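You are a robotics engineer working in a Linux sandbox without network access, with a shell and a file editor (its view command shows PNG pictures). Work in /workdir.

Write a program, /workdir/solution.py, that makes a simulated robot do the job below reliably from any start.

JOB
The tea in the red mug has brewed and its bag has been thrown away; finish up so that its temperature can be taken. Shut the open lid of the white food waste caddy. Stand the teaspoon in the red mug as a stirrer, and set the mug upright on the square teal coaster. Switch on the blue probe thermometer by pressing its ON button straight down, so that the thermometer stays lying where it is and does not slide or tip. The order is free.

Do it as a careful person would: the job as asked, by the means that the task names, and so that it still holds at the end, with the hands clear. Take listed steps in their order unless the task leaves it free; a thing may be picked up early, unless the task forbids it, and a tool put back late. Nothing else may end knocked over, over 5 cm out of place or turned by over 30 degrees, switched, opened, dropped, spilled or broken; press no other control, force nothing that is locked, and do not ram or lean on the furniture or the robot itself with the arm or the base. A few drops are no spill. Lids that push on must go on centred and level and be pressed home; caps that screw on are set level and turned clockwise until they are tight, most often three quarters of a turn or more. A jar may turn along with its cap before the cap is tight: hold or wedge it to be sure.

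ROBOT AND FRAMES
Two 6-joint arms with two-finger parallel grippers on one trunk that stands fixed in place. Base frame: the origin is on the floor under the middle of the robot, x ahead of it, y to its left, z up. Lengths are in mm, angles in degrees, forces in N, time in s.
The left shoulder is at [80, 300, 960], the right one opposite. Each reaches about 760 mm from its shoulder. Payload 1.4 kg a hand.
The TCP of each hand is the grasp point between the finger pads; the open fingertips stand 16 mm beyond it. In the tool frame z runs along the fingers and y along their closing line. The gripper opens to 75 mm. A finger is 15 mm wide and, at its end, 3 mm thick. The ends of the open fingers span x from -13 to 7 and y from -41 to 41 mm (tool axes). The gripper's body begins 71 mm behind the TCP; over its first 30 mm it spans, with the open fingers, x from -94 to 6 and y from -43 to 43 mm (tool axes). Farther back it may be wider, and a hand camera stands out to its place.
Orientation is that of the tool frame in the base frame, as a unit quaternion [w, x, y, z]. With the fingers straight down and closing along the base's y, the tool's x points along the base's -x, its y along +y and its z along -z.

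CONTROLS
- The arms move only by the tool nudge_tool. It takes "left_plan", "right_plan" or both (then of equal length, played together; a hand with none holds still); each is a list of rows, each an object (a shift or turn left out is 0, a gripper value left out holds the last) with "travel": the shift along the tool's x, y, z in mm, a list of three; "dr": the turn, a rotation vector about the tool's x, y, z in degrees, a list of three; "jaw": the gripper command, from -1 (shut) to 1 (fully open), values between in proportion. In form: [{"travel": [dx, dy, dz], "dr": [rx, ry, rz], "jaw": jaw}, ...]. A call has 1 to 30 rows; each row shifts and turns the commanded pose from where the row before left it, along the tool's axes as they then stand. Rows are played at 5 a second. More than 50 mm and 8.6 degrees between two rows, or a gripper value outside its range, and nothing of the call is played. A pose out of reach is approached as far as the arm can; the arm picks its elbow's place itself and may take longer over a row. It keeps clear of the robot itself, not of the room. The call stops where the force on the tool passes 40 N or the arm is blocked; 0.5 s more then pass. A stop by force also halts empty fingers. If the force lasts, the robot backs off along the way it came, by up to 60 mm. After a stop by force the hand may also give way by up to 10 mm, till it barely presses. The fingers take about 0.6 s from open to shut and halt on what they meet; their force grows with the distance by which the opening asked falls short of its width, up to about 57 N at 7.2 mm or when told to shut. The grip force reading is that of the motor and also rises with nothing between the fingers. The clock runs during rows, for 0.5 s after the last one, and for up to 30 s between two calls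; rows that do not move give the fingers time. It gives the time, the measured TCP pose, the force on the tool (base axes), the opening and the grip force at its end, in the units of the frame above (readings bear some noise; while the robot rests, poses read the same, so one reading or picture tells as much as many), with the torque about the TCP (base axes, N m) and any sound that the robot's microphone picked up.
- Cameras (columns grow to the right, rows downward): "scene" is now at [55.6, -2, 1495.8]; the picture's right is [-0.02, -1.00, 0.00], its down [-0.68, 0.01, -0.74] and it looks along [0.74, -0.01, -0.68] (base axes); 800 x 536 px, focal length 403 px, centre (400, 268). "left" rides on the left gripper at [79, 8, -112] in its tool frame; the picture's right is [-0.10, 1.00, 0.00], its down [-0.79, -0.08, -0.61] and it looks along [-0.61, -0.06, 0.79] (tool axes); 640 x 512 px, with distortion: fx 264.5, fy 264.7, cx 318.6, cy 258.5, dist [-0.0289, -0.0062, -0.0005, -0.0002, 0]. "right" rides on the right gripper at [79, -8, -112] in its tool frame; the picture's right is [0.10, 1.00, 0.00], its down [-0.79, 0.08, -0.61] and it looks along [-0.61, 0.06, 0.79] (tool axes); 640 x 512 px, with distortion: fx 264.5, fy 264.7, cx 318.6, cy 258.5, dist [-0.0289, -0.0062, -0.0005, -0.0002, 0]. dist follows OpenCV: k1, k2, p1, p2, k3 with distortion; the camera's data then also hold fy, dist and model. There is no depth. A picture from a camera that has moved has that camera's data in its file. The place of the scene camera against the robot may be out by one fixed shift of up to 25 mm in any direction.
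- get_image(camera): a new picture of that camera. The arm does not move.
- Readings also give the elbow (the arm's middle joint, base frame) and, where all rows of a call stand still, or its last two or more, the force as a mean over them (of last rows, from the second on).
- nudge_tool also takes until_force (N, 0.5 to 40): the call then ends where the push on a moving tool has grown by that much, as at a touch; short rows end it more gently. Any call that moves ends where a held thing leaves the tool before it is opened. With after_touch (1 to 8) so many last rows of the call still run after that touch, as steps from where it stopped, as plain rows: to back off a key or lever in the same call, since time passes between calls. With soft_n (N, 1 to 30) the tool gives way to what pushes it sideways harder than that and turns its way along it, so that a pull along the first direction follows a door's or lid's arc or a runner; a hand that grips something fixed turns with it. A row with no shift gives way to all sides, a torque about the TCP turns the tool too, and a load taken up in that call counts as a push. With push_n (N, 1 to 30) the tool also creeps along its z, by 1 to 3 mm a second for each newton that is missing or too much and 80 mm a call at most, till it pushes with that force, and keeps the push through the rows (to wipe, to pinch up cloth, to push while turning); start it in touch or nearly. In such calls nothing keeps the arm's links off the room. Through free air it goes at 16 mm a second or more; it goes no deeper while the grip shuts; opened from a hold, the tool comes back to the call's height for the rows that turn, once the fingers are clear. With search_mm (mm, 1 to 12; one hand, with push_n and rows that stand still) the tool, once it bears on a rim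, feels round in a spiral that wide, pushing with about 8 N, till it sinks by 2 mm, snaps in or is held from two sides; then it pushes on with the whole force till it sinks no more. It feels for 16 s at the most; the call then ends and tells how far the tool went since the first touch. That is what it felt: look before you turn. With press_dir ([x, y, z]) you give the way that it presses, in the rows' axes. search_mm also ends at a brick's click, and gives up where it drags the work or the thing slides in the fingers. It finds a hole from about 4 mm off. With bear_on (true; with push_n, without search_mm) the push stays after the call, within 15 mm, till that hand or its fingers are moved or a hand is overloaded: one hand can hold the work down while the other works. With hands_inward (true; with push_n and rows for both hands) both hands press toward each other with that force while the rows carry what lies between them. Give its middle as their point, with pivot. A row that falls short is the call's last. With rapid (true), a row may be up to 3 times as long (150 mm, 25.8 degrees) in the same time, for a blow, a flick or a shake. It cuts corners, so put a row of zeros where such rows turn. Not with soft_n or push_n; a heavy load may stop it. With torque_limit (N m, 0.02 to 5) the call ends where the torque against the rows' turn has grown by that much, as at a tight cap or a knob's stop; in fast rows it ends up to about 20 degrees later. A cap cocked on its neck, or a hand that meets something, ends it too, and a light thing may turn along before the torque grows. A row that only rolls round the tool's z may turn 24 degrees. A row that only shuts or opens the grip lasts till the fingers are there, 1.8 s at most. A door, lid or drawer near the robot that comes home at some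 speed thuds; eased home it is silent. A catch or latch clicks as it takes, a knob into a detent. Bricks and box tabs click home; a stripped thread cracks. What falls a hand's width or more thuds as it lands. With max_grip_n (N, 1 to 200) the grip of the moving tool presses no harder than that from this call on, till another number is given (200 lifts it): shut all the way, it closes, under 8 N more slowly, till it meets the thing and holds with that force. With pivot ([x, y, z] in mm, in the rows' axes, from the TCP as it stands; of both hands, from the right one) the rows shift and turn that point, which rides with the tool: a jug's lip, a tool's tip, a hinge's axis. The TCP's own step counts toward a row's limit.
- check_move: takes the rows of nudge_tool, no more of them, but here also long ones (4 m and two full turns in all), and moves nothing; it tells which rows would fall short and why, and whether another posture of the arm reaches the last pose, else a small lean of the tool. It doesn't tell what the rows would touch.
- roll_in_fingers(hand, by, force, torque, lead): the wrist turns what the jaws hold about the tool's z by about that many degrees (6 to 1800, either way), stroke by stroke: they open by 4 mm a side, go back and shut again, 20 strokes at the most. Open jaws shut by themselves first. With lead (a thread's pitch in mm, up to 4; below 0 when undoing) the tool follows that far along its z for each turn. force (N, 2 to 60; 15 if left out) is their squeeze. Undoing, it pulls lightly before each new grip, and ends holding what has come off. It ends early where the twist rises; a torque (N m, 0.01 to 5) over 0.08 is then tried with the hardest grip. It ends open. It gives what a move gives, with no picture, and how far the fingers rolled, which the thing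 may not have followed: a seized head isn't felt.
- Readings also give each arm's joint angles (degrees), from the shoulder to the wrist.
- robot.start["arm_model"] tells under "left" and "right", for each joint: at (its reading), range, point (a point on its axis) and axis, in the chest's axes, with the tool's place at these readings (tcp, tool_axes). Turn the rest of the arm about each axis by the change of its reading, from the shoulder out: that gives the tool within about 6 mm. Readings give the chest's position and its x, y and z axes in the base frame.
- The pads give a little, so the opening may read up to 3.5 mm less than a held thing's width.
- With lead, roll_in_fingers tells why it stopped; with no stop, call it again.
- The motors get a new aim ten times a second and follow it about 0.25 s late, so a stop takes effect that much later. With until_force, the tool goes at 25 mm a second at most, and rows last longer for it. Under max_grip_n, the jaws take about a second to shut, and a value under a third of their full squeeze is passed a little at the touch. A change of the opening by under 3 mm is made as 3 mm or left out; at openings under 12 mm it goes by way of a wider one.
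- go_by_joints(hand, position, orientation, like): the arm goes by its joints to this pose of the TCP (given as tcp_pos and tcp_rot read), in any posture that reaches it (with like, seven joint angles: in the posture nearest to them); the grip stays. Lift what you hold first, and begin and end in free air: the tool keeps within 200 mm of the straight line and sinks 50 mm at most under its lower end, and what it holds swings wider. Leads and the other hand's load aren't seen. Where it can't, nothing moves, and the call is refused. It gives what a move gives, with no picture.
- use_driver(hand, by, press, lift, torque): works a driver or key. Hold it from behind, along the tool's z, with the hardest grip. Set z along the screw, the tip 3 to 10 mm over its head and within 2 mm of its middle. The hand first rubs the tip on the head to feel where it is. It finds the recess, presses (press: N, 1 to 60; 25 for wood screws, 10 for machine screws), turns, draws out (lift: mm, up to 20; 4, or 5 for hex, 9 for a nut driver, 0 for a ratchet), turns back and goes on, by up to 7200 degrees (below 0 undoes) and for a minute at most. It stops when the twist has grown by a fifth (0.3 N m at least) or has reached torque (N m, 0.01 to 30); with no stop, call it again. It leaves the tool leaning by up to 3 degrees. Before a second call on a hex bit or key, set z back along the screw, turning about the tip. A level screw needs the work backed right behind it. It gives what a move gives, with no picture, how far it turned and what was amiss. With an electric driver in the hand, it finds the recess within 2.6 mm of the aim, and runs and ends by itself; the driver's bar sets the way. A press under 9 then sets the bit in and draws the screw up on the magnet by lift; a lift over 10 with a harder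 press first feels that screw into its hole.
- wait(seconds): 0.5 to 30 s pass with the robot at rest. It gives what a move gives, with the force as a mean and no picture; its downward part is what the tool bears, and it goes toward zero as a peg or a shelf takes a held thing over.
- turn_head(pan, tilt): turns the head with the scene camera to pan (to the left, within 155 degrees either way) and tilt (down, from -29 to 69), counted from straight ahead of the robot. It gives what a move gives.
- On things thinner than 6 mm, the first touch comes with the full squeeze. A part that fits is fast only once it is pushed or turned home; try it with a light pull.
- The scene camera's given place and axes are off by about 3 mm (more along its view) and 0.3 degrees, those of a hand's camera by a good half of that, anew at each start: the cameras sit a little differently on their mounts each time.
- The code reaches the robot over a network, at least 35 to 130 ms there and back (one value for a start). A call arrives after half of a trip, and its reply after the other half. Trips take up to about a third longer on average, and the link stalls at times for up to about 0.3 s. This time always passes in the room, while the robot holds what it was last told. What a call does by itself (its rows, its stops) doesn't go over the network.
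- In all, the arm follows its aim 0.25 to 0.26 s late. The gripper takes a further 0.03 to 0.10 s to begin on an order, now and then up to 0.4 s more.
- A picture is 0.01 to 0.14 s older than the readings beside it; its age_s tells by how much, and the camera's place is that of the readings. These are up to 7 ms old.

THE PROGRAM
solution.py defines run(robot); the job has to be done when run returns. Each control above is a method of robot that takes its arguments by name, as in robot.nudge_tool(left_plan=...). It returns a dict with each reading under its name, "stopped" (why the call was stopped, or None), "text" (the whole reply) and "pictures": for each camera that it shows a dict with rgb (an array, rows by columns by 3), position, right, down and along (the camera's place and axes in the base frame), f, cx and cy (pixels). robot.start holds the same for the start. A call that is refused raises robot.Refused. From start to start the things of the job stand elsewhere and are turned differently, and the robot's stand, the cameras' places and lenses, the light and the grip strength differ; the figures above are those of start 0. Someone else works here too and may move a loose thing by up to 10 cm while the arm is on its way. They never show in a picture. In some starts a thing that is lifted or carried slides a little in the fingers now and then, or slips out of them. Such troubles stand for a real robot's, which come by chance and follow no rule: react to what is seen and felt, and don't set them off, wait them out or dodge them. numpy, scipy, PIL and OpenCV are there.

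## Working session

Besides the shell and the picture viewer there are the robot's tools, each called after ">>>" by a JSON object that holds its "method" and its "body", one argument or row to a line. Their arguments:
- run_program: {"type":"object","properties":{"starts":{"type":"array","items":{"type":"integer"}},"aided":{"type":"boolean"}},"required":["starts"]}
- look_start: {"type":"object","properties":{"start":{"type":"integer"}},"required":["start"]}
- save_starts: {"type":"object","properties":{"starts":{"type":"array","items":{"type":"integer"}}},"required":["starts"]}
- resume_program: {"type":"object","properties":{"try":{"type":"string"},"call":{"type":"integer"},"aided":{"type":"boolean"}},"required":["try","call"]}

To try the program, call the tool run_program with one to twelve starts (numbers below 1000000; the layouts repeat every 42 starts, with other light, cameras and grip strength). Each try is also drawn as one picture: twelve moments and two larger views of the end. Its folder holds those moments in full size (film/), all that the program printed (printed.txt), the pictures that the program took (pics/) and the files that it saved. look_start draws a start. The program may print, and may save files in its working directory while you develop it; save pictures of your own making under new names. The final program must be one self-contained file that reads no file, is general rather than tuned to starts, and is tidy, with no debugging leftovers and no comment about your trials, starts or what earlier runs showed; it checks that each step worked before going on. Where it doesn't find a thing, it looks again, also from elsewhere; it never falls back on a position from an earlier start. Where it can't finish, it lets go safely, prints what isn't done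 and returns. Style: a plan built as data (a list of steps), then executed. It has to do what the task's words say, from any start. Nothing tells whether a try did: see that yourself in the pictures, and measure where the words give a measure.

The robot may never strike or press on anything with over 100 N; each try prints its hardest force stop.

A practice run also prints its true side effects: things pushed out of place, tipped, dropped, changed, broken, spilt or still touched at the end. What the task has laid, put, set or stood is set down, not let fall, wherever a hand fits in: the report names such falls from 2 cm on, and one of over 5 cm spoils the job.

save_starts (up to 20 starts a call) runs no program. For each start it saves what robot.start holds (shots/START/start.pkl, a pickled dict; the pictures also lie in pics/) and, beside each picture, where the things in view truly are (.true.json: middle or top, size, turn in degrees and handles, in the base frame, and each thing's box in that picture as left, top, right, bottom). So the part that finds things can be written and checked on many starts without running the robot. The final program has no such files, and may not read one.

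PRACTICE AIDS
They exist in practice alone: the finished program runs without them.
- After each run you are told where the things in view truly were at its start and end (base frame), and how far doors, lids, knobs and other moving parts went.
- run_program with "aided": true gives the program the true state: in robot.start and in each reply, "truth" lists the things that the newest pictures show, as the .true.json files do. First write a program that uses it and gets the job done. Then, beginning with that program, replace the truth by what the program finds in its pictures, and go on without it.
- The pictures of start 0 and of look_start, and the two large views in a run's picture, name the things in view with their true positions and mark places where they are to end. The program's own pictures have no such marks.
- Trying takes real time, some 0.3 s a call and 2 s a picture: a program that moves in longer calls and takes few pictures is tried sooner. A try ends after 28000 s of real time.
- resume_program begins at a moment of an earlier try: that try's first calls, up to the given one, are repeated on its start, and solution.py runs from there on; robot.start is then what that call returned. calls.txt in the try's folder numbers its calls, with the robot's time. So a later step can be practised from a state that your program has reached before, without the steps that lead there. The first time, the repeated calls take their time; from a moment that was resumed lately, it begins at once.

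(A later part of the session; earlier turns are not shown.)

```bash
cd /workdir && cat src/10_geom.py src/20_things.py
```

```text
import copy
from collections import namedtuple

import cv2
import numpy as np
from scipy.optimize import least_squares
from scipy.spatial import ConvexHull
from scipy.spatial.transform import Rotation

UP = np.array([0.0, 0.0, 1.0])
WORKTOP = 900.0


class Trouble(Exception):
    """A step did not go as planned."""


# ---------------------------------------------------------------- geometry

def turn(axis, degrees):
    """Rotation matrices about the x (0), y (1) or z (2) axis."""
    a = np.radians(np.asarray(degrees, float))
    i, j = (axis + 1) % 3, (axis + 2) % 3
    m = np.zeros(a.shape + (3, 3))
    m[..., axis, axis] = 1
    m[..., i, i] = m[..., j, j] = np.cos(a)
    m[..., j, i] = np.sin(a)
    m[..., i, j] = -np.sin(a)
    return m


def from_vector(degrees):
    return Rotation.from_rotvec(np.radians(degrees)).as_matrix()


def to_vector(rot):
    return np.degrees(Rotation.from_matrix(rot).as_rotvec())


def inverse(rot):
    return np.swapaxes(rot, -1, -2)


def apply(rot, vector):
    return np.einsum("...ij,...j->...i", rot, np.asarray(vector, float))


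def norm(vector):
    return np.sqrt(np.einsum("...i,...i->...", vector, vector))


def unit(vector):
    return vector / np.maximum(norm(vector), 1e-9)[..., None]


def wrap(degrees):
    return (degrees + 180) % 360 - 180


def bearing(vector):
    return np.degrees(np.arctan2(vector[..., 1], vector[..., 0]))


def along(degrees):
    """The level unit vector with this bearing."""
    return turn(2, degrees)[..., 0]


def aimed(heading, pitch, roll=0.0):
    """Tool axes with the fingers swung from straight down toward a heading."""
    return turn(2, heading) @ turn(1, 180 - np.asarray(pitch, float)) @ turn(2, roll)


def grid(*axes):
    """All combinations of the given values, one flat array for each."""
    return [a.ravel() for a in np.meshgrid(*axes, indexing="ij")]


def vectors(*components):
    return np.stack(np.broadcast_arrays(*components), axis=-1).astype(float)


def box(low, high):
    return vectors(*grid(*zip(low, high)))


class Pose(namedtuple("Pose", "pos rot")):
    """A place with its axes, or an array of such."""

    def __matmul__(self, other):
        return Pose(self.pos + apply(self.rot, other.pos), self.rot @ other.rot)

    def __add__(self, shift):
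        return Pose(self.pos + shift, self.rot)

    def pick(self, index):
        return Pose(self.pos[index], self.rot[index])

    def undone(self):
        return Pose(-apply(inverse(self.rot), self.pos), inverse(self.rot))

    def carry(self, points):
        """Points given in the pose's own axes, in the base frame."""
        return self.pos[..., None, :] + np.asarray(points, float) @ inverse(self.rot)

    def local(self, points):
        return (points - self.pos) @ self.rot

    @property
    def yaw(self):
        return bearing(self.rot[..., 0])

    @property
    def tilt(self):
        return np.degrees(np.arccos(np.clip(self.rot[..., 2, 2], -1, 1)))


def lying(x, y, yaw, height=WORKTOP):
    return Pose(vectors(x, y, height, yaw)[..., :3], turn(2, yaw))


def joined(poses):
    return Pose(np.concatenate([p.pos.reshape(-1, 3) for p in poses]),
                np.concatenate([p.rot.reshape(-1, 3, 3) for p in poses]))


def eased(count):
    """Shares of a move, a row each, for it to start and end gently."""
    share = np.arange(1, int(count) + 2)[:, None] / (int(count) + 1)
    return 0.4 * share + 0.6 * share ** 2 * (3 - 2 * share)


def straight(start, end, step):
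    """The poses along a straight move; step is a row's mean length."""
    shift, twist = end.pos - start.pos, to_vector(end.rot @ start.rot.T)
    share = eased(max(norm(shift) / step, norm(twist) / min(5.5, 0.4 * step)))
    return Pose(start.pos + share * shift, from_vector(share * twist) @ start.rot)


class Linkage:
    """One arm's kinematics. Its angles are heading, shoulder, elbow, wrist pitch, yaw and roll."""

    def __init__(self, model, chest):
        joints = [i for i, (low, high) in enumerate(model["range"]) if high > low]
        point = np.array(model["point"])[joints] + chest
        axis = np.array(model["axis"])[joints]
        tool = Pose(np.array(model["tcp"]) + chest, np.array(model["tool_axes"]).T)
        wrist = point[5] + axis[5] * (axis[5] @ (point[4] - point[5]))
        self.base = np.array([point[0, 0], point[0, 1], point[1, 2]])
        self.shoulder = norm(point[1] - self.base)
        self.links = norm(np.diff([point[1], point[2], point[3], wrist], axis=0))
        self.tool = -tool.local(wrist)
        sense = np.sign([axis[0, 2], 1, 1, 1, axis[4] @ tool.rot[:, 0], axis[5] @ tool.rot[:, 2]])
        play = np.array(model["range"])[joints] - np.array(model["at"])[joints, None]
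        self.limits = np.sort(self.angles(tool)[:, None] + sense[:, None] * play)
        self.limits[2, 0] = 10.0

    def joints(self, angles):
        """The places of the shoulder, the elbow and the two wrist joints."""
        lean = np.radians(np.cumsum(angles[..., 1:4], axis=-1))
        out = along(angles[..., 0])
        places = [self.base + self.shoulder * out]
        for i, length in enumerate(self.links):
            places.append(places[-1] + length * (np.sin(lean[..., i, None]) * out + np.cos(lean[..., i, None]) * UP))
        return np.stack(places, axis=-2)

    def pose(self, angles):
        rot = (turn(2, angles[..., 0]) @ turn(1, angles[..., 1:4].sum(axis=-1))
               @ turn(0, angles[..., 4]) @ turn(2, angles[..., 5]))
        return Pose(self.joints(angles)[..., 3, :] + apply(rot, self.tool), rot)

    def angles(self, pose):
        """The angles for a pose; out of reach, the elbow's is negative."""
        wrist = pose.pos - apply(pose.rot, self.tool) - self.base
        heading = bearing(wrist)
        m = turn(2, -heading) @ pose.rot
        lean = np.arctan2(m[..., 0, 2], m[..., 2, 2])
        lean = np.where(lean < -0.5, lean + 2 * np.pi, lean)
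        upper, fore, short = self.links
        out = norm(wrist[..., :2]) - self.shoulder - short * np.sin(lean)
        up = wrist[..., 2] - short * np.cos(lean)
        cosine = (out ** 2 + up ** 2 - upper ** 2 - fore ** 2) / (2 * upper * fore)
        elbow = np.arccos(np.clip(cosine, -1, 1)) - np.sqrt(2 * np.maximum(cosine - 1, 0))
        shoulder = np.arctan2(out, up) - np.arctan2(fore * np.sin(elbow), upper + fore * np.cos(elbow))
        rest = [shoulder, elbow, lean - shoulder - elbow,
                -np.arcsin(np.clip(m[..., 1, 2], -1, 1)), np.arctan2(m[..., 1, 0], m[..., 1, 1])]
        return vectors(heading, *np.degrees(rest))

    def levers(self, angles, point):
        """Metres that a point of the tool moves for a radian of each joint, one row a joint."""
        places = self.pose(angles + 0.01 * np.eye(7, 6, -1)).carry([point])[:, 0]
        return (places[1:] - places[0]) / np.radians(10.0)

    def slack(self, angles):
        """Degrees left to the nearest joint limit; two millimetres of reach count as a degree."""
        below, bend = angles - self.limits[:, 0], np.radians(angles[..., 2])
        below[..., 2] = 33 * bend * np.abs(bend) - 1
        return np.minimum(below, self.limits[:, 1] - angles).min(axis=-1)

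    def within_limits(self, angles):
        """The nearest angles that the arm can take; a stretched arm keeps pointing the same way."""
        low, high = self.limits.T + [[0.5], [-0.5]]
        return np.clip(angles + np.maximum(low[2] - angles[..., [2]], 0) * [0, -0.5, 1, -0.5, 0, 0], low, high)


# ---------------------------------------------------------------- the things

class Part:
    """A convex piece of one colour."""

    def __init__(self, colour, *points):
        self.colour, self.points = colour, np.vstack(points)
        hull = ConvexHull(self.points)
        self.planes = np.unique(hull.equations.round(5), axis=0)
        face, corner = grid(range(len(hull.simplices)), range(3))
        other = hull.neighbors[face, corner]
        ends = np.stack([hull.simplices[face, (corner + i) % 3] for i in (1, 2)], axis=1)
        self.edges, self.sides = self.points[ends], hull.equations[np.stack([face, other], axis=1)]

    def outline(self, eye):
        """The edges that bound the piece as seen from a point."""
        facing = self.sides @ np.r_[eye, 1] > 0
        return self.edges[facing[:, 0] & ~facing[:, 1]]

    def hit(self, eye, rays):
        """How far each ray runs before it meets the piece."""
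        speed = rays @ self.planes[:, :3].T
        run = -(self.planes @ np.r_[eye, 1]) / np.where(np.abs(speed) < 1e-9, 1e-9, speed)
        enter = np.where(speed < 0, run, 0).max(axis=-1)
        return np.where(enter < np.where(speed < 0, np.inf, run).min(axis=-1), enter, np.inf)


def ring(length, width, radius, height, middle=0.0):
    """A level rectangle with rounded corners, by its half sizes."""
    angles = np.concatenate([np.linspace(a, a + 90, 7) for a in range(0, 360, 90)])
    corners = np.repeat([[1, 1, 0], [-1, 1, 0], [-1, -1, 0], [1, -1, 0]], 7, axis=0)
    return corners * [length - radius, width - radius, 0] + radius * along(angles) + [middle, 0, height]


def disc(radius, height, middle=0.0):
    return radius * along(np.arange(0, 360, 10)) + [middle, 0, height]


def tube(colour, radius, line):
    """Round bars that join points given as (x, z)."""
    ball = radius * unit(np.delete(vectors(*grid(*[(-1, 0, 1)] * 3)), 13, axis=0))
    return [Part(colour, ball + [a[0], 0, a[1]], ball + [b[0], 0, b[1]]) for a, b in zip(line, line[1:])]


def block(low, high, rounding=0.0):
    """An obstacle: a box with rounded upright edges."""
    return (np.add(low, high) / 2, np.subtract(high, low) / 2, rounding)


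class Thing:
    """Coloured parts to recognise it by, blocks to keep clear of, and balls (x, y, z, radius) that it sweeps."""

    def __init__(self, name, parts, blocks, balls=()):
        self.name, self.parts, self.blocks, self.balls = name, parts, blocks, np.array(balls, float)
        self.pose = None

    def at(self, pose):
        other = copy.copy(self)
        other.pose = pose
        return other

    def corners(self):
        points = np.vstack([part.points for part in self.parts])
        return self.pose.carry(box(points.min(axis=0), points.max(axis=0)))

    def gap(self, points):
        local, gaps = self.pose.local(points), []
        for middle, half, rounding in self.blocks:
            out = np.abs(local - middle) - half
            level = norm(np.maximum(out[..., :2] + rounding, 0)) - rounding
            gaps.append(np.hypot(np.maximum(level, 0), np.maximum(out[..., 2], 0))
                        + np.minimum(np.maximum(level, out[..., 2]), 0))
        return np.min(gaps, axis=0)


MUG_HEIGHT, MUG_FLOOR, MUG_WEIGHT = 92.0, 6.0, 4.5
COASTER_HEIGHT = 6.0
SPOON_TIP = np.array([67.0, 0.0, 7.0])
BUTTON = np.array([-34.0, 0.0, 21.0])
HINGE = np.array([30.0, 0.0, 218.0])
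LID_OPEN = 75.0
STIRRER_ROOM = block([-52, -52, MUG_HEIGHT], [52, 52, 140], 52)
LID_TAB, LID_TOP = np.array([-118.0, 0.0, 11.0]), np.array([-62.0, 0.0, 57.0])


def make_mug():
    """Its x points to the handle."""
    handle = tube("red", 5.5, [(39, 75), (61, 75), (72, 66), (72, 33), (61, 20), (39, 19)])
    body = [Part("red", disc(37, 0), disc(39, 4), disc(39, MUG_HEIGHT)),
            Part("white", disc(35, MUG_HEIGHT - 1), disc(35, MUG_HEIGHT + 0.1))]
    blocks = [block([-39, -39, 0], [39, 39, MUG_HEIGHT], 39), block([39, -6, 14], [78, 6, 81])]
    foot = [[x, y, 10, 11] for x, y, _ in 30 * along(range(0, 360, 30))]
    return Thing("mug", body + handle, blocks, foot + [[0, 0, 70, 40], [62, 0, 30, 16], [62, 0, 65, 16]])


def make_coaster():
    low, high = [-47.5, -47.5, 0], [47.5, 47.5, COASTER_HEIGHT]
    return Thing("coaster", [Part("teal", box([-47.5, -47.5, 5], high))], [block(low, high)])


def make_thermometer():
    """Its origin lies under the middle of the body, and its x points along the probe."""
    body = [ring(50 - inset, 16 - inset, 4 - inset / 2, z) for z, inset in ((0, 3), (3, 0), (13, 0), (16, 3))]
    parts = [Part("blue", *body), Part("white", disc(8, 16, BUTTON[0]), disc(8, BUTTON[2], BUTTON[0]))]
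    return Thing("thermometer", parts + tube("steel", 1.8, [(50, 8), (163, 8)]),
                 [block([-50, -16, 0], [50, 16, 21]), block([50, -2, 0], [165, 2, 10])])


def make_spoon():
    """Its x points from the handle to the bowl."""
    stations = [(-67, 2, 2), (-64, 4.5, 2), (-55, 6, 2), (10, 3, 8), (27, 3, 7)]
    handle = [[x, side * half, z - under] for x, half, z in stations for side in (-1, 1) for under in (0, 1.5)]
    bowl = disc(1, 0) * [21.5, 14, 0] + [45.5, 0, 7]
    parts = [Part("steel", handle[:16]), Part("steel", handle[12:]), Part("steel", bowl, [[45, 0, 0]])]
    balls = [[-60, 0, 4, 8], [-30, 0, 4, 7], [-5, 0, 6, 7], [20, 0, 6, 8], [50, 0, 5, 17]]
    return Thing("spoon", parts, [block([-67, -6, 0], [25, 6, 9]), block([24, -14, 0], [67, 14, 9], 12)], balls)


def make_caddy():
    """Its x points to the back."""
    parts = [Part("white", ring(50, 74, 16, 0), ring(63, 89, 25, 176)),
             Part("green", ring(64, 91, 26, 176), ring(67, 93, 26, 215)),
             Part("inside", ring(64, 90, 24, 214), ring(64, 90, 24, 215.1)),
             Part("covered", box([25, -95, 214], [68, 95, 218]))]
    return Thing("caddy", parts, [block([-58, -83, 0], [58, 83, 100], 18), block([-67, -93, 100], [67, 93, 218], 18)])


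def make_lid():
    """Its origin lies on the hinge, and its tab points along -x."""
    parts = [Part("grey", ring(66, 93, 30, 0, -30), ring(62, 94, 30, 29, -30), ring(59, 76, 27, 56, -30)),
             Part("white", ring(57, 63, 10, 49, -36), ring(53, 60, 10, 60, -36)),
             Part("grey", box([-118, -27, 0], [-95, 27, 11])),
             Part("shade", ring(66, 93, 30, -0.1, -30), ring(66, 93, 30, 0.1, -30)),
             Part("shade", box([-118, -27, -0.1], [-95, 27, 0.1]))]
    return Thing("lid", parts, [block([-96, -94, 0], [36, 94, 60], 20), block([-118, -27, 0], [-95, 27, 11])])


def lid_pose(angle):
    """The lid's axes in the caddy's, when it stands open by the angle."""
    return Pose(HINGE, turn(1, angle))


def make_room(front, caddy):
    """The worktop with its front edge, and the wall, the cupboard and the trunk around the work."""
    home = Pose(np.zeros(3), np.eye(3))
    walls = [block([front + 600, -2000, 0], [3000, 2000, 3000]), block([front + 280, -2000, 1360], [3000, 2000, 3000]),
             block([front + 300, -2000, 0], [3000, caddy.pose.pos[1] - 650, 3000]), block([-200, -160, 0], [150, 160, 1600])]
    return [Thing("worktop", [], [block([front, -2000, 0], [3000, 2000, WORKTOP])]).at(home),
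            Thing("walls", [], walls).at(home)]
```

```bash
cd /workdir && cat src/30_view.py src/40_see.py
```

```text
# ---------------------------------------------------------------- pictures

def without_cast(rgb):
    """The picture with its pale colours made grey on the whole."""
    pixels = rgb[::4, ::4].reshape(-1, 3)
    high, low = pixels.max(axis=1), pixels.min(axis=1)
    pale = pixels[(low > 0.78 * high) & (low > 40) & (high < 240)]
    return rgb * np.median(pale.mean(axis=1, keepdims=True) / pale, axis=0) if len(pale) > 100 else rgb


class View:
    """A picture with its camera."""

    def __init__(self, picture):
        self.rgb = np.ascontiguousarray(picture["rgb"])
        axes = np.stack([picture["right"], picture["down"], picture["along"]], axis=1)
        self.pose = Pose(np.array(picture["position"], float), Rotation.from_matrix(axes).as_matrix())
        self.focal = np.array([picture["f"], picture.get("fy", picture["f"])])
        self.centre = np.array([picture["cx"], picture["cy"]]) - 0.5
        self.radial = np.array(picture.get("dist", np.zeros(5)))[:2]
        self.clear = np.ones(self.rgb.shape[:2], np.uint8)
        self.smooth = cv2.GaussianBlur(without_cast(self.rgb.astype(np.float32)), (0, 0), 0.6)

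    def stretch(self, xy):
        r2 = np.minimum((xy ** 2).sum(-1, keepdims=True), 3.0)
        return 1 + self.radial[0] * r2 + self.radial[1] * r2 ** 2

    def project(self, points):
        local = self.pose.local(points)
        xy = local[..., :2] / np.maximum(local[..., 2:], 1e-3)
        return self.centre + self.focal * xy * self.stretch(xy)

    def rays(self, pixels):
        xy = seen = (np.asarray(pixels, float) - self.centre) / self.focal
        for _ in range(6):
            xy = seen / self.stretch(xy)
        return vectors(xy[..., 0], xy[..., 1], 1) @ self.pose.rot.T

    def on_level(self, pixels, height):
        """Where the pixels' rays meet a level plane."""
        rays = self.rays(pixels)
        return self.pose.pos + rays * (height - self.pose.pos[2]) / np.minimum(rays[..., 2:], -1e-3)

    def colours(self, pixels):
        return sample(self.smooth, pixels)

    def shows(self, pixels):
        """Whether pixels lie in the picture and are not covered by the robot."""
        return sample(self.clear, pixels) > 0

    def hide(self, points, margin=0):
        """Marks the convex hull of points as covered."""
        ahead = points[self.pose.local(points)[:, 2] > 5]
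        if len(ahead) > 2:
            hull = cv2.convexHull(np.clip(self.project(ahead), -4000, 4000).astype(np.int32))
            cv2.fillConvexPoly(self.clear, hull, 0)
            cv2.polylines(self.clear, [hull], True, 0, 2 * margin + 1)

    def masked(self, hulls, margin=0):
        """A copy in which more is covered."""
        other = copy.copy(self)
        other.clear = self.clear.copy()
        for points in hulls:
            other.hide(points, margin)
        return other


def sample(image, pixels):
    """The image's values at an array of pixels; zero outside."""
    shape = pixels.shape[:-1] + image.shape[2:]
    if not pixels.size:
        return np.zeros(shape)
    places = np.clip(pixels, -9, 9000).astype(np.float32).reshape(-1, pixels.shape[-2], 2)
    return cv2.remap(image, places, None, cv2.INTER_LINEAR).reshape(shape)


def edge_planes(view):
    """Normals of the planes through the camera and the picture's straight edges, with weights."""
    grey = cv2.cvtColor(view.rgb, cv2.COLOR_RGB2GRAY)
    grey = (255 * (grey / 255.0) ** 0.6).astype(np.uint8)
    found = cv2.createLineSegmentDetector().detect(grey)[0]
    ends = np.zeros((0, 2, 2)) if found is None else found.reshape(-1, 2, 2)
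    length = norm(ends[:, 0] - ends[:, 1])
    keep = (length > 18) & view.shows(ends).all(axis=1) & view.shows(ends.mean(axis=1))
    rays = view.rays(ends[keep])
    return unit(np.cross(rays[:, 0], rays[:, 1])), np.minimum(length[keep], 80) / 40


def off_square(normals):
    """Degrees by which each edge misses the nearest of the room's three directions."""
    return np.degrees(np.abs(normals).min(axis=-1))


def room_turn(view):
    """The small turn that makes the picture's edges plumb, level and square, and its support."""
    normals, weight = edge_planes(view)
    if len(normals) < 12:
        return np.zeros(3), 0.0
    trials = vectors(*grid(*[np.arange(-9, 9.1, 1.5)] * 3))
    misses = off_square(normals @ inverse(from_vector(trials)))
    best = trials[np.argmax(np.exp(-(misses / 1.2) ** 2) @ weight)]
    for scale in (0.8, 0.3):
        best = least_squares(lambda v: off_square(normals @ from_vector(v).T) * weight, best,
                             loss="arctan", f_scale=scale).x
    return best, weight[off_square(normals @ from_vector(best).T) < 0.6].sum()


# ---------------------------------------------------------------- finding things in pictures

# How a colour stands out: weights of red, green and blue, scaled so that a clear edge gives a contrast of 1.
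TINTS = {"red": [4, -2, -2], "teal": [-7, 3.5, 3.5], "blue": [-7, 0, 7], "green": [-13, 29, -16]}
# Ranges of hue and the least saturation, to find patches worth a closer look, with the height of their middle.
PATCHES = {"mug": (-16, 14, 0.5, 46), "coaster": (150, 192, 0.3, 6), "thermometer": (190, 225, 0.25, 12),
           "caddy": (58, 125, 0.13, 197)}
# The turns to try at a likely place, and how far to search around it.
HUNTS = {"mug": (range(-180, 180, 12), 24), "coaster": (range(-45, 45, 10), 24), "spoon": ((-6, 0, 6), 4),
         "thermometer": (range(-180, 180, 10), 24), "caddy": (range(-20, 21, 10), 48)}
# The share of its outline that a picture has to bear out for a thing to count as seen.
LEAST_SUPPORT = 0.58

Contour = namedtuple("Contour", "points pixels normals tints leeway share")
Fix = namedtuple("Fix", "pose support")


def contour(view, thing, others=(), spacing=3.0):
    """Points at which a thing's colours should end in a picture, with the outward normals there."""
    points, ahead, colours = [], [], []
    for part in thing.parts:
        edges = part.outline(thing.pose.local(view.pose.pos)).reshape(-1, 2, 3)
        ends = view.project(thing.pose.carry(edges))
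        length = np.minimum(norm(ends[:, 1] - ends[:, 0]), 500)
        at = np.arange(spacing / 2, length.sum(), spacing)
        i = np.searchsorted(np.cumsum(length), at)
        way = edges[i, 0] - edges[i, 1]
        points.append(edges[i, 1] + way * ((np.cumsum(length)[i] - at) / length[i])[:, None])
        ahead.append(points[-1] + 0.1 * unit(way))
        colours += [part.colour] * len(at)
    points, colours = np.vstack(points), np.array(colours, str)
    pixels = view.project(thing.pose.carry(points))
    normals = unit(view.project(thing.pose.carry(np.vstack(ahead))) - pixels)[:, ::-1] * [1, -1]
    rays = view.rays(pixels + np.array([-2.2, -0.7, 0.7, 2.2])[:, None, None] * normals)
    parts = [(t.pose, part) for t in (thing, *others) for part in t.parts]
    runs = [part.hit(pose.local(view.pose.pos), rays @ pose.rot) for pose, part in parts]
    across = np.array([part.colour for _, part in parts] + [""])[np.argmin(runs + [np.full(rays.shape[:2], 1e6)], axis=0)]
    outward = across[1] == colours
    normals, across = np.where(outward[:, None], normals, -normals), np.where(outward, across, across[::-1])
    tints = np.array([TINTS.get(a, -np.array(TINTS.get(b, [0, 0, 0]))) for a, b in across[1:3].T]).reshape(-1, 3)
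    narrow = (np.isin(across[1:3], list(TINTS)) & (across[1:3] != across[::3])).any(axis=0)
    clean = (across[1] == colours) & (across[2] != colours) & ~narrow & (colours != "covered")
    keep = clean & view.shows(pixels - 3 * normals) & view.shows(pixels + 3 * normals)
    leeway = np.maximum(1.5, 1.8 * view.focal[0] / norm(thing.pose.carry(points) - view.pose.pos))[:, None]
    return Contour(points[keep], pixels[keep], normals[keep], tints[keep].astype(np.float32), leeway[keep],
                   keep.sum() / max(clean.sum(), 1))


def contrast(view, pixels, line, reach):
    """How much the picture changes across a contour, in the sense that its colours call for; 1 is a clear edge."""
    inner, outer = (view.colours(pixels + side * reach * line.normals) for side in (-1, 1))
    level = inner.sum(-1) + 30, outer.sum(-1) + 30
    tinted = ((inner - outer) * line.tints).sum(-1) / np.minimum(np.maximum(*level), 1.5 * np.minimum(*level) + 60)
    return np.where(line.tints.any(-1), tinted, np.abs(np.log((inner + 10) / (outer + 10))).max(axis=-1) / 0.33)


def clarity(view, pixels, line):
    """From 0 to 1, how clearly the picture has an edge at each point of a contour; mere texture doesn't count."""
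    def step(offsets):
        return np.abs(np.log((view.colours(pixels + offsets) + 10) / (view.colours(pixels - offsets) + 10))).max(axis=-1)

    plain = (step(line.leeway * line.normals) - step(line.leeway * line.normals[:, ::-1] * [1, -1])) / 0.16
    glossy = np.minimum(plain, contrast(view, pixels, line, 2.5 * line.leeway))
    return np.clip(np.where(line.tints.any(-1), np.maximum(contrast(view, pixels, line, line.leeway), glossy), plain), 0, 1)


def search(view, thing, others, turns, span, step, heights=(0,)):
    """Tries a thing at places and turns around its pose, and gives it in the best."""
    shifts = vectors(*grid(*[np.arange(-span, span + 0.1, step)] * 2, heights))
    size = step * view.focal[0] / norm(thing.pose.pos - view.pose.pos)
    best = -np.inf, thing.pose
    for angle in turns:
        pose = Pose(thing.pose.pos, turn(2, angle) @ thing.pose.rot)
        line = contour(view, thing.at(pose), others, max(2.5, size))
        pixels = view.project(pose.carry(line.points) + shifts[:, None])
        value = np.clip(contrast(view, pixels, line, max(1.5, 0.7 * size)), -0.2, 1) - 0.4
        score = (value * view.shows(pixels)).sum(axis=1) - 0.004 * abs(angle) - 0.002 * norm(shifts)
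        if score.max() > best[0]:
            best = score.max(), pose + shifts[score.argmax()]
    return thing.at(best[1])


def snap(view, thing, others, spread, reaches=(7, 4, 3, 2), pivot=None):
    """Fits a thing's contour to the picture's edges.

    Spread tells how far it may shift and turn, in its own axes or those of a pivot."""
    def moved(x):
        return pivot @ Pose(x[..., :3], from_vector(x[..., 3:])) @ pivot.undone() @ thing.pose

    pivot = pivot or thing.pose
    x, firmness = np.zeros(6), np.diag(1.0 / np.square(spread))
    for reach in reaches:
        line = contour(view, thing.at(moved(x)), others)
        if len(line.points) < 8:
            return Fix(thing.pose, 0.0)
        offsets = np.arange(-reach, reach + 0.1, 0.25)[:, None]
        inner, outer = (view.colours(line.pixels + (offsets[..., None] + side) * line.normals) for side in (-0.8, 0.8))
        slope = np.where(line.tints.any(-1), ((inner - outer) * line.tints).sum(-1), np.abs(inner - outer).sum(-1))
        found = offsets[(slope * np.exp(-0.5 * (offsets / reach) ** 2)).argmax(axis=0)]
        edge = line.pixels + found * line.normals
        trust = clarity(view, edge, line) * (np.abs(found[:, 0]) < reach)
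        for _ in range(4):
            pixels = view.project(moved(x + 0.1 * np.eye(7, 6, -1)).carry(line.points))
            miss = ((pixels - edge) * line.normals).sum(-1)
            slopes, weight = (miss[1:] - miss[0]) / 0.1, 0.4 * trust / (1 + (miss[0] / (0.3 * reach)) ** 2)
            x = x - np.linalg.solve((slopes * weight) @ slopes.T + firmness, (slopes * weight) @ miss[0] + firmness @ x)
    return Fix(moved(x), clarity(view, pixels[0], line).mean() * min(1.0, 0.4 + 1.5 * line.share))


def plainness(view, spoon):
    """The share of a spoon's length along which the ground is alike on both its sides."""
    x = np.linspace(-70, 70, 20)
    sides = vectors(x, np.where(x > 20, 21, 13) * np.array([[1], [-1]]), 0)
    pixels = view.project(spoon.carry(sides))
    light = np.log(view.colours(pixels).sum(axis=-1) + 30)
    return np.mean((np.abs(light[0] - light[1]) < 0.45) | ~view.shows(pixels).all(axis=0))


def patch_seeds(view, thing):
    """Places on the worktop that lie under patches of the thing's colour."""
    low, high, saturation, height = PATCHES[thing.name]
    hue, strength, light = np.moveaxis(cv2.cvtColor(view.smooth, cv2.COLOR_RGB2HSV), -1, 0)
    mask = (np.abs(wrap(hue - (low + high) / 2)) < (high - low) / 2) & (strength > saturation) & (light > 35)
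    mask = cv2.morphologyEx(mask.astype(np.uint8) * view.clear, cv2.MORPH_CLOSE, np.ones((3, 3)))
    _, _, stats, middles = cv2.connectedComponentsWithStats(cv2.morphologyEx(mask, cv2.MORPH_OPEN, np.ones((3, 3))))
    places = view.on_level(middles[1:], WORKTOP + height)
    area = stats[1:, cv2.CC_STAT_AREA] * (view.pose.local(places)[:, 2] / view.focal[0]) ** 2
    likely = (area > 500) & (area < 20000) & in_bounds(places)
    back = 55 if thing.name == "caddy" else 0
    return [lying(x + back, y, 0) for x, y, _ in places[likely][np.argsort(-area[likely])[:5]]]


def in_bounds(places):
    """Whether places lie in the part of the worktop that the work could be on."""
    return (places[..., 0] > 300) & (places[..., 0] < 900) & (np.abs(places[..., 1]) < 620)


def spoon_seeds(view, spoon, others, count=10):
    """Poses in which the spoon's outline runs along edges of the worktop as seen from above."""
    cell = 2.0
    x, y = np.meshgrid(np.arange(300, 860, cell), np.arange(-480, 480, cell), indexing="ij")
    pixels = view.project(vectors(x, y, WORKTOP + 5))
    free = view.masked([other.pose.carry(part.points) for other in others for part in other.parts], margin=2)
    shown = cv2.erode(free.shows(pixels).astype(np.uint8), np.ones((3, 3)))
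    light = np.log(view.colours(pixels) + 10)
    slope = ((cv2.Sobel(light, cv2.CV_32F, 0, 1) + 1j * cv2.Sobel(light, cv2.CV_32F, 1, 0)) ** 2).mean(axis=-1)
    edges = (shown * slope / (np.abs(slope) + 0.25)).astype(np.complex64)
    above = copy.copy(view)
    above.pose = Pose(np.array([0, 0, WORKTOP + view.focal[0]]), turn(0, 180))
    above.clear = np.ones_like(view.clear)
    line = contour(above, spoon.at(lying(0, 0, 0)), spacing=2)
    yaws, scores = np.arange(0, 360, 4), []
    for yaw in yaws:
        kernel = np.zeros((75, 75), np.complex64)
        cells = np.round(apply(turn(2, yaw), line.points)[:, :2] / cell).astype(int) + 37
        np.add.at(kernel, tuple(cells.T), np.exp(2j * np.radians(yaw - bearing(line.normals))))
        scores.append(sum(cv2.filter2D(part(edges).copy(), -1, part(kernel).copy()) for part in (np.real, np.imag)))
    best, seeds = np.max(scores, axis=0) * (x < 790), []
    for _ in range(count):
        i, j = np.unravel_index(best.argmax(), best.shape)
        seeds.append(lying(x[i, j], y[i, j], yaws[np.argmax([score[i, j] for score in scores])]))
        best[max(i - 12, 0):i + 13, max(j - 12, 0):j + 13] = -np.inf
    return seeds


def front_edge(view):
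    """The x of the worktop's front edge, where the dark top ends above the pale doors."""
    x, y = np.meshgrid(np.arange(250, 560, 2.0), np.arange(-260, 260, 4.0), indexing="ij")
    pixels = view.project(vectors(x, y, WORKTOP - 30))
    light, shown = np.log(view.colours(pixels).sum(axis=-1) + 30), view.shows(pixels)
    drop = np.clip(light[:-6] - light[6:], -0.6, 0.6) * shown[:-6] * shown[6:]
    return x[drop.sum(axis=1).argmax() + 3, 0]


def refine(view, thing, others, turns, span):
    """The best fit of a thing that stands on the worktop within a span of its pose."""
    thing = search(view, thing, others, turns, span, span / 4)
    again = turns if thing.name == "mug" else (-6, -3, 0, 3, 6)
    thing = search(view, thing, others, again, 6, 2, heights=(-6, 0, 6))
    return snap(view, thing, others, [30, 30, 5, 0.3, 0.3, 10])


def hunt(view, thing, others):
    """Fits of a thing at each likely place in a picture."""
    seeds = spoon_seeds(view, thing, others) if thing.name == "spoon" else patch_seeds(view, thing)
    fits = [refine(view, thing.at(seed), others, *HUNTS[thing.name]) for seed in seeds]
    return [Fix(pose, support * (plainness(view, pose) if thing.name == "spoon" else 1)) for pose, support in fits]


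def best_fit(fits):
    return max(fits, key=lambda fix: fix.support, default=Fix(None, 0.0))


def lid_opening(view, lid, caddy):
    """The angle at which a caddy's lid stands."""
    trials = [lid.at(caddy.pose @ lid_pose(angle)) for angle in range(0, 81, 4)]
    fix = best_fit(snap(view, trial, [caddy], [0.7, 0.7, 0.7, 0.1, 10, 0.1], (5, 3, 2)) for trial in trials)
    return to_vector(caddy.pose.rot.T @ fix.pose.rot)[1], fix.support


def handle_scores(view, mug, others, yaws):
    """How much a picture speaks for a mug's handle pointing in each of some directions."""
    scores = []
    for yaw in yaws:
        line = contour(view, mug.at(Pose(mug.pose.pos, turn(2, yaw))), others)
        scores.append((clarity(view, line.pixels, line) - 0.5) @ (norm(line.points[:, :2]) > 42))
    return np.array(scores)


def stirrer_support(view, spoon, mug):
    """How well a picture bears out a spoon that stands in the mug with its flat side toward the camera."""
    mouth, view, fits = view.masked([mug.carry(disc(35, MUG_HEIGHT))]), copy.copy(view), []
    wall = view.masked([mug.carry(np.vstack([disc(39, 0), disc(39, MUG_HEIGHT)]))])
    view.clear = np.where(mouth.clear, wall.clear, view.clear)
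    for side, aside, lean in zip(*grid((0, 180), range(-54, 55, 9), (10, 19, 28, 37))):
        heading = bearing(mug.local(view.pose.pos)) + side + aside
        rot = turn(2, heading) @ turn(1, 90 + lean)
        at_rim = [SPOON_TIP[0] - (MUG_HEIGHT - MUG_FLOOR) / np.cos(np.radians(lean)), 0, 4]
        pose = mug @ Pose(33 * along(heading) + MUG_HEIGHT * UP - rot @ at_rim, rot)
        fits.append(snap(view, spoon.at(pose), [], [3, 3, 2, 3, 3, 4], (4, 2)))
    return best_fit(fits).support
```

```bash
cd /workdir && cat src/50_hand.py src/60_plan.py
```

```text
# ---------------------------------------------------------------- one arm

STIFFNESS = np.array([80.0, 80.0, 80.0, 10.0, 10.0, 10.0])
FRICTION = np.array([0.2, 0.55, 0.4, 0.3, 0.3, 0.28])
FINGER_BALLS = 10
# Balls around an arm: the link, the percentage of its length, the way out of its back, and the radius.
ARM_BALLS = np.array([[0, 40, 0, 50], [0, 70, 0, 50], [1, 0, 0, 55], [1, 10, 50, 58], [1, 32, 40, 48], [1, 55, 27, 44],
                      [1, 78, 13, 44], [2, 0, 0, 52], [2, 100, 0, 45], [2, 95, 45, 45], [2, 95, 73, 45]])


def gripper_outline(opening):
    """Convex pieces of the gripper, as corner points in the tool's axes."""
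    half = opening / 2
    finger = np.array([[7, 0, 16], [-13, 0, 16], [7, 4, 16], [-13, 4, 16], [7, 0, -30], [7, 12, -30],
                       [-8, 0, -71], [-8, 28, -71], [-80, 0, -71], [-80, 28, -71]], float) + [0, half, 0]
    reach = max(48, half + 28)
    return [finger, finger * [1, -1, 1], box([-94, -reach, -90], [-2, reach, -68]),
            box([-80, -45, -200], [-8, 45, -90])]


def fingertip(rot):
    """The way from the TCP to the lowest point of the fingertips, for tool axes."""
    tips = Pose(np.zeros(3), rot).carry([[7, 0, 14], [2, 0, 16], [-5, 0, 15]])
    return np.take_along_axis(tips, tips[..., 2:].argmin(axis=-2)[..., None], axis=-2)[..., 0, :]


class Hand:
    """One arm. Its poses are the read ones, turned by the joints' measured zero errors."""

    def __init__(self, robot, side):
        self.robot, self.side = robot, side
        self.sign = 1 if side == "left" else -1
        self.linkage = Linkage(robot.start["arm_model"][side], np.array(robot.start["chest position"]))
        self.errors, self.offset, self.heard = np.zeros(6), np.zeros(3), ""
        self.take(robot.start)
        self.mount = self.pose().undone() @ View(robot.start["pictures"][side]).pose
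        self.aim, self.drag, self.force, self.adrift = self.here, np.zeros(6), np.zeros(3), False
        self.load, self.slipped, self.way_out, self.other = None, False, None, None

    def take(self, reply):
        """Keeps a reply's readings."""
        w, x, y, z = reply[f"{self.side}_tcp_rot"]
        read = Pose(np.array(reply[f"{self.side}_tcp_pos"]), Rotation.from_quat([x, y, z, w]).as_matrix())
        self.here, self.opening = self.linkage.angles(read), reply[f"{self.side}_grip_width"]
        self.heard += str(reply.get("heard", ""))

    def pose(self, angles=None):
        """The tool's true pose, now or at the given joint angles."""
        return self.linkage.pose((self.here if angles is None else angles) + self.errors) + -self.offset

    def angles(self, pose):
        return self.linkage.angles(pose + self.offset) - self.errors

    def balls(self, angles, opening):
        """Middles and radii of balls that cover the fingers, the hand with its camera, and the arm."""
        finger = np.array([[1, 2, 8, 9], [-3, 4, -12, 14], [-10, 7, -34, 20], [-22, 10, -55, 26], [-58, 10, -58, 20]])
        finger = finger + [0, opening / 2, 0, 0]
        body = [[-18, 26, -86, 25], [-18, -26, -86, 25], [-72, 26, -86, 32], [-72, -26, -86, 32], [-50, 0, -125, 46],
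                [86, self.mount.pos[1], -121, 23], [52, 0, -126, 16], [18, 0, -132, 16]]
        tool, joints = np.vstack([finger, finger * [1, -1, 1, 1], body]), self.linkage.joints(angles)
        link, share, outward, radii = ARM_BALLS.T
        start, run = joints[..., link, :], np.diff(joints, axis=-2)[..., link, :]
        back = np.cross(unit(run), along(angles[..., [0]] + 90))
        arm = start + share[:, None] / 100 * run + outward[:, None] * back
        return np.concatenate([self.pose(angles).carry(tool[:, :3]), arm], axis=-2), np.r_[tool[:, 3], radii]

    def calibrate(self, sightings):
        """Fits the zero errors to pairs of joint angles and the tool's axes seen there; gives the misfit."""
        angles, seen = (np.array(part) for part in zip(*sightings))
        joints, spread = [0, 3, 4, 5], np.array([0.7, 2.0, 2.0, 5.0])

        def misses(x):
            rot = self.linkage.pose(angles + np.bincount(joints, x, 6)).rot
            return np.r_[to_vector(rot @ inverse(seen)).ravel(), 0.2 * x / spread]

        fit = least_squares(misses, np.zeros(4), loss="soft_l1", f_scale=0.3)
        self.errors = np.bincount(joints, fit.x, 6)
        # The read place is about right in the middle of the workspace.
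        middle = self.linkage.angles(Pose(np.array([480, 200 * self.sign, 950]), aimed(-15 * self.sign, 20)))
        self.offset = self.linkage.pose(middle + self.errors).pos - self.linkage.pose(middle).pos
        return np.sort(norm(fit.fun[:-4].reshape(-1, 3)))

    def look(self):
        """A picture from this hand's camera, with its pose corrected and the gripper masked."""
        view = View(self.robot.get_image(camera=self.side)["pictures"][self.side])
        self.here = self.linkage.angles(view.pose @ self.mount.undone())
        view.pose = self.pose() @ self.mount
        for piece in gripper_outline(self.opening):
            view.hide(self.pose().carry(piece), margin=4)
        return view

    def give(self, angles, force):
        """How far the soft joints' aim must lead them for the tool to exert a force, or to bear its load."""
        point = self.load[1].pos if self.load and force[2] > 0 else np.zeros(3)
        return np.degrees(apply(self.linkage.levers(angles, point), force) / STIFFNESS)

    def halt(self, reply):
        """A stop resets the aims of both arms to about where they stand."""
        self.take(reply)
        self.aim, self.force, self.adrift = self.here, np.zeros(3), True

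    def reckon(self):
        """Regains the aim after a stop: at the end of a free move it leads the joints by their friction."""
        if self.adrift and not self.load:
            self.aim, self.adrift = self.here + self.drag, False

    def send(self, rows):
        for i in range(0, len(rows), 30):
            try:
                reply = self.robot.nudge_tool(**{f"{self.side}_plan": rows[i:i + 30]})
                why = reply["stopped"] or next((key for key in reply if "as far as" in key), None)
            except self.robot.Refused as refusal:
                reply, why = self.robot.wait(seconds=0.5), refusal
            self.take(reply)
            if why:
                self.halt(reply)
                self.other.halt(reply)
                self.slipped = self.load is not None and "left the tool" in str(why)
                raise Trouble(f"the {self.side} arm was stopped ({why})")

    def play(self, aims):
        """Sends joint aims as rows."""
        aims = self.linkage.within_limits(aims)
        pos, rot = self.linkage.pose(np.vstack([self.aim, aims]))
        rows = []
        for i in range(len(aims)):
            shift, twist, axes = pos[i + 1] - pos[i], to_vector(rot[i].T @ rot[i + 1]), rot[i]
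            count = int(max(norm(shift) / 48, norm(twist) / 8.4)) + 1
            for _ in range(count):
                rows.append({"travel": (axes.T @ shift / count).tolist(), "dr": (twist / count).tolist()})
                axes = axes @ from_vector(twist / count)
        self.aim = aims[-1]
        self.send(rows + [{"travel": [0, 0, 0]}])

    def follow(self, path, force=None, trim=False):
        """Goes through joint angles, a row each, leading the joints by their friction and load.

        A lead beyond friction fades on the way, unless the move is a small trim."""
        force = self.force if force is None else force
        lead = self.aim - self.here - self.give(self.here, self.force)
        drag = np.clip(lead, -FRICTION, FRICTION)
        rest, last, aims = lead - drag, self.here, []
        for i, angles in enumerate(path):
            share = (i + 1) / len(path)
            drag = drag + (0.6 if trim else 1) * (np.clip(drag + 4 * (angles - last), -FRICTION, FRICTION) - drag)
            give = self.give(angles, self.force + share * (force - self.force))
            aims.append(angles + give + drag + rest * (1 if trim else 1 - share))
            last = angles
        self.force, self.drag = force, drag
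        self.play(np.array(aims))

    def go(self, pose, step=20.0, force=None):
        """Goes straight to a pose."""
        path = self.angles(straight(self.pose(), pose, step))
        if self.linkage.slack(path[-1]) < -3:
            raise Trouble(f"a pose is out of the {self.side} arm's reach")
        self.follow(path, force)

    def settle(self, pose, within=1.2, tries=5):
        """Takes out what the soft joints left between the tool and a pose; gives what remains."""
        for _ in range(tries):
            now = self.pose()
            if max(norm(pose.pos - now.pos), norm(to_vector(pose.rot @ now.rot.T))) < within:
                break
            self.follow([self.here + 0.8 * (self.angles(pose) - self.here)], trim=True)
        return norm(pose.pos - self.pose().pos)

    def exert(self, force, rows=2):
        """Changes the force that the tool exerts where it stands."""
        change, self.force = self.give(self.here, force) - self.give(self.here, self.force), force
        self.play(self.aim + np.outer(np.arange(1, rows + 1) / rows, change))

    def set_jaws(self, opening):
        if abs(opening - self.opening) > 2:
            self.send([{"jaw": opening / 37.5 - 1}] * 3)
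        return self.opening

    def leave(self):
        """Stops pressing and backs out of the thing that it works at."""
        way, self.way_out = self.way_out, None
        if way is not None:
            if self.force.any():
                self.exert(np.zeros(3), rows=3)
            self.follow(self.angles(straight(self.pose(), self.pose() + way, 8)))


# ---------------------------------------------------------------- keeping clear

def curve(controls, share):
    """Points on cubic curves, given by four control points each."""
    rest = 1 - share
    return np.hstack([rest ** 3, 3 * rest ** 2 * share, 3 * rest * share ** 2, share ** 3]) @ controls


def detours(start, end, spread, dice):
    """Batches of control points from start to end: the straight way first, then ever wider bends."""
    line = start + np.linspace(0, 1, 4)[:, None] * (end - start)
    yield line[None]
    for scale in (0.4, 1.0, 1.0, 1.6, 2.2):
        bend = dice.normal(size=(120, 1, len(start))) + 0.6 * dice.normal(size=(120, 4, len(start)))
        yield line + scale * bend * spread * np.array([0, 1, 1, 0])[:, None]


class Space:
    """What stands in the arms' way, and ways around it."""

    def __init__(self):
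        makers = make_mug, make_caddy, make_lid, make_coaster, make_thermometer, make_spoon
        self.things = {thing.name: thing for thing in (make() for make in makers)}
        self.room, self.front = [], None
        self.dice = np.random.default_rng(0)

    def known(self, but=()):
        return [t for t in self.things.values() if t.pose is not None and t.name not in but]

    def room_for(self, thing, poses, but=()):
        """The gap that a thing would leave to the other things, in each of its poses."""
        middles = poses.carry(thing.balls[:, :3])
        gaps = [(other.gap(middles) - thing.balls[:, 3]).min(axis=-1) for other in self.known([thing.name, *but])]
        return np.min(gaps + [np.full(middles.shape[:-2], 200.0)], axis=0)

    def clearance(self, hand, angles, opening=None, touching=(), but=(), load=None):
        """The gap that an arm and its load leave, at each set of angles; the fingers may be touching things."""
        middles, radii = hand.balls(angles, hand.opening if opening is None else opening)
        gaps = [np.maximum(middles[..., 0] - 380, middles[..., 1] * hand.sign + 300) - radii]
        if load or hand.load:
            thing, hold = load or hand.load
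            but, poses = [thing.name, *but], hand.pose(angles) @ hold
            gaps.append(self.room_for(thing, poses, touching)[..., None])
            if "worktop" not in touching:
                gaps.append(poses.carry(thing.balls[:, :3])[..., 2] - thing.balls[:, 3] - WORKTOP)
        for thing in self.known(but) + self.room:
            first = FINGER_BALLS if thing.name in touching else 0
            gaps.append(thing.gap(middles[..., first:, :]) - radii[first:])
        return np.concatenate(gaps, axis=-1).min(axis=-1)

    def strain(self, hand, tools, spare=0, **options):
        """How awkward each pose of the tool is; infinite where the arm cannot take it with millimetres to spare."""
        angles = hand.angles(tools)
        slack = hand.linkage.slack(angles) - spare / 2
        gap = np.zeros(slack.shape)
        gap[slack > 2] = self.clearance(hand, angles[slack > 2], **options) - spare / 2
        return np.where(gap > 5, 3 / np.maximum(slack, 2) + 8 / np.maximum(gap, 5), np.inf)

    def tightness(self, hand, paths, margin, **options):
        """By how much each path of joint angles comes too near to things; its ends may be near."""
        gaps, places = self.clearance(hand, paths, **options), hand.pose(paths).pos
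        allowed = [gaps[:, [i]] - 4 + 0.1 * norm(places - places[:, [i]]) for i in (0, -1)]
        return (np.minimum(np.minimum(*allowed), margin) - gaps).max(axis=1)

    def travel(self, hand, goal, margin=25):
        """Takes an arm through free air to a pose."""
        share, end = np.linspace(0, 1, 30)[:, None], hand.angles(goal)
        if hand.linkage.slack(end) < -2:
            raise Trouble(f"a pose is out of the {hand.side} arm's reach")
        for controls in detours(hand.here, end, np.array([20, 20, 30, 30, 20, 25]), self.dice):
            controls[:, 1:3] = hand.linkage.within_limits(controls[:, 1:3])
            paths = curve(controls, share)
            length = norm(np.diff(hand.pose(paths).pos, axis=1)).sum(axis=1)
            sweep = np.abs(np.diff(paths, axis=1)).max(axis=2).sum(axis=1)
            cost = np.where(self.tightness(hand, paths, margin) <= 0, length / 24 + sweep / 4.5, np.inf)
            best = cost.argmin()
            if np.isfinite(cost[best]):
                hand.follow(curve(controls[best], eased(max(length[best] / 24, sweep[best] / 4.5))))
                return hand.reckon()
        raise Trouble(f"no free way for the {hand.side} arm")

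    def level_way(self, hand, load, start, end, lifted):
        """Joint angles, a row each, that take a load upright and low between two poses; None if there is no way.

        The way leads around things if it can, and else in an arch over the flat ones."""
        def arm_at(controls, share):
            x, y, z, yaw = np.moveaxis(curve(controls, share), -1, 0)
            return hand.angles(lying(x, y, yaw, z) @ load[1].undone())

        share, turned = np.linspace(0, 1, 24)[:, None], wrap(end.yaw - start.yaw)
        for arch, twist in zip(*grid([0, 30] if lifted else [0], [turned, turned - 360 * np.sign(turned)])):
            ends = np.r_[start.pos, start.yaw], np.r_[end.pos, start.yaw + twist]
            for controls in detours(*ends, [50, 50, 0, 12], self.dice):
                controls[:, 1:3, 2] += arch
                paths, places = arm_at(controls, share), curve(controls, share)
                slack = hand.linkage.slack(paths)
                fits = slack.min(axis=1) > min(slack[0, 0], slack[0, -1], 2) - 3
                fits &= places[..., 0].min(axis=1) > min(self.front + 60, start.pos[0], end.pos[0]) - 1
                fits[fits] = self.tightness(hand, paths[fits], 14, opening=10, load=load,
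                                            touching=["worktop", "coaster"] if lifted else ["worktop"]) <= 0
                if fits.any():
                    rows = np.where(fits, norm(np.diff(places * [1, 1, 1, 3], axis=1)).sum(axis=1) / 12, np.inf)
                    return arm_at(controls[rows.argmin()], eased(rows.min() + 1))
        return None

    def vantage(self, hands, points, distance, steep=55, avoid=()):
        """The hand and the tool's pose that best show some points, from another side than the places to avoid."""
        middle, best = points.mean(axis=0), (np.inf, None, None)
        for hand in hands:
            swing, pitch, roll, away = grid(range(-60, 61, 15), range(-10, 95, 10), range(-60, 61, 30),
                                            distance * np.array([0.85, 1, 1.2, 1.45, 1.8]))
            rot = aimed(bearing(middle - hand.linkage.base) + swing, pitch, roll)
            sight = apply(rot, [-0.2, 0, 0.98])
            eye = middle - away[:, None] * sight
            tool = Pose(eye - apply(rot, hand.mount.pos), rot)
            angles = hand.angles(tool)
            local = (points - eye[:, None]) @ (rot @ hand.mount.rot)
            across, down = local[..., 0] / local[..., 2], local[..., 1] / local[..., 2]
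            cost = 6 * ((np.abs(across) > 1) | (down < -0.88) | (down > -0.17)).mean(axis=1)
            cost += away / distance + np.abs(np.degrees(np.arcsin(-sight[:, 2])) - steep) / 30
            cost += (np.abs(swing) + np.abs(roll)) / 150 + 0.2 * (hand.sign * middle[1] < 0)
            for place in avoid:
                cost += 5 * np.maximum(1 - np.abs(wrap(bearing(eye - middle) - bearing(place - middle))) / 50, 0)
            usable = np.flatnonzero(hand.linkage.slack(angles) > 6)
            usable = usable[self.clearance(hand, angles[usable]) > 35]
            line = middle + np.linspace(0.3, 1, 8)[:, None] * (eye[usable, None] - middle)
            for thing in self.known():
                cost[usable] += 3 * (thing.gap(line).min(axis=1) < 15) * (thing.gap(middle) > 5)
            if len(usable) and cost[usable].min() < best[0]:
                best = cost[usable].min(), hand, tool.pick(usable[cost[usable].argmin()])
        if best[1] is None:
            raise Trouble("no place to look from")
        return best[1:]
```

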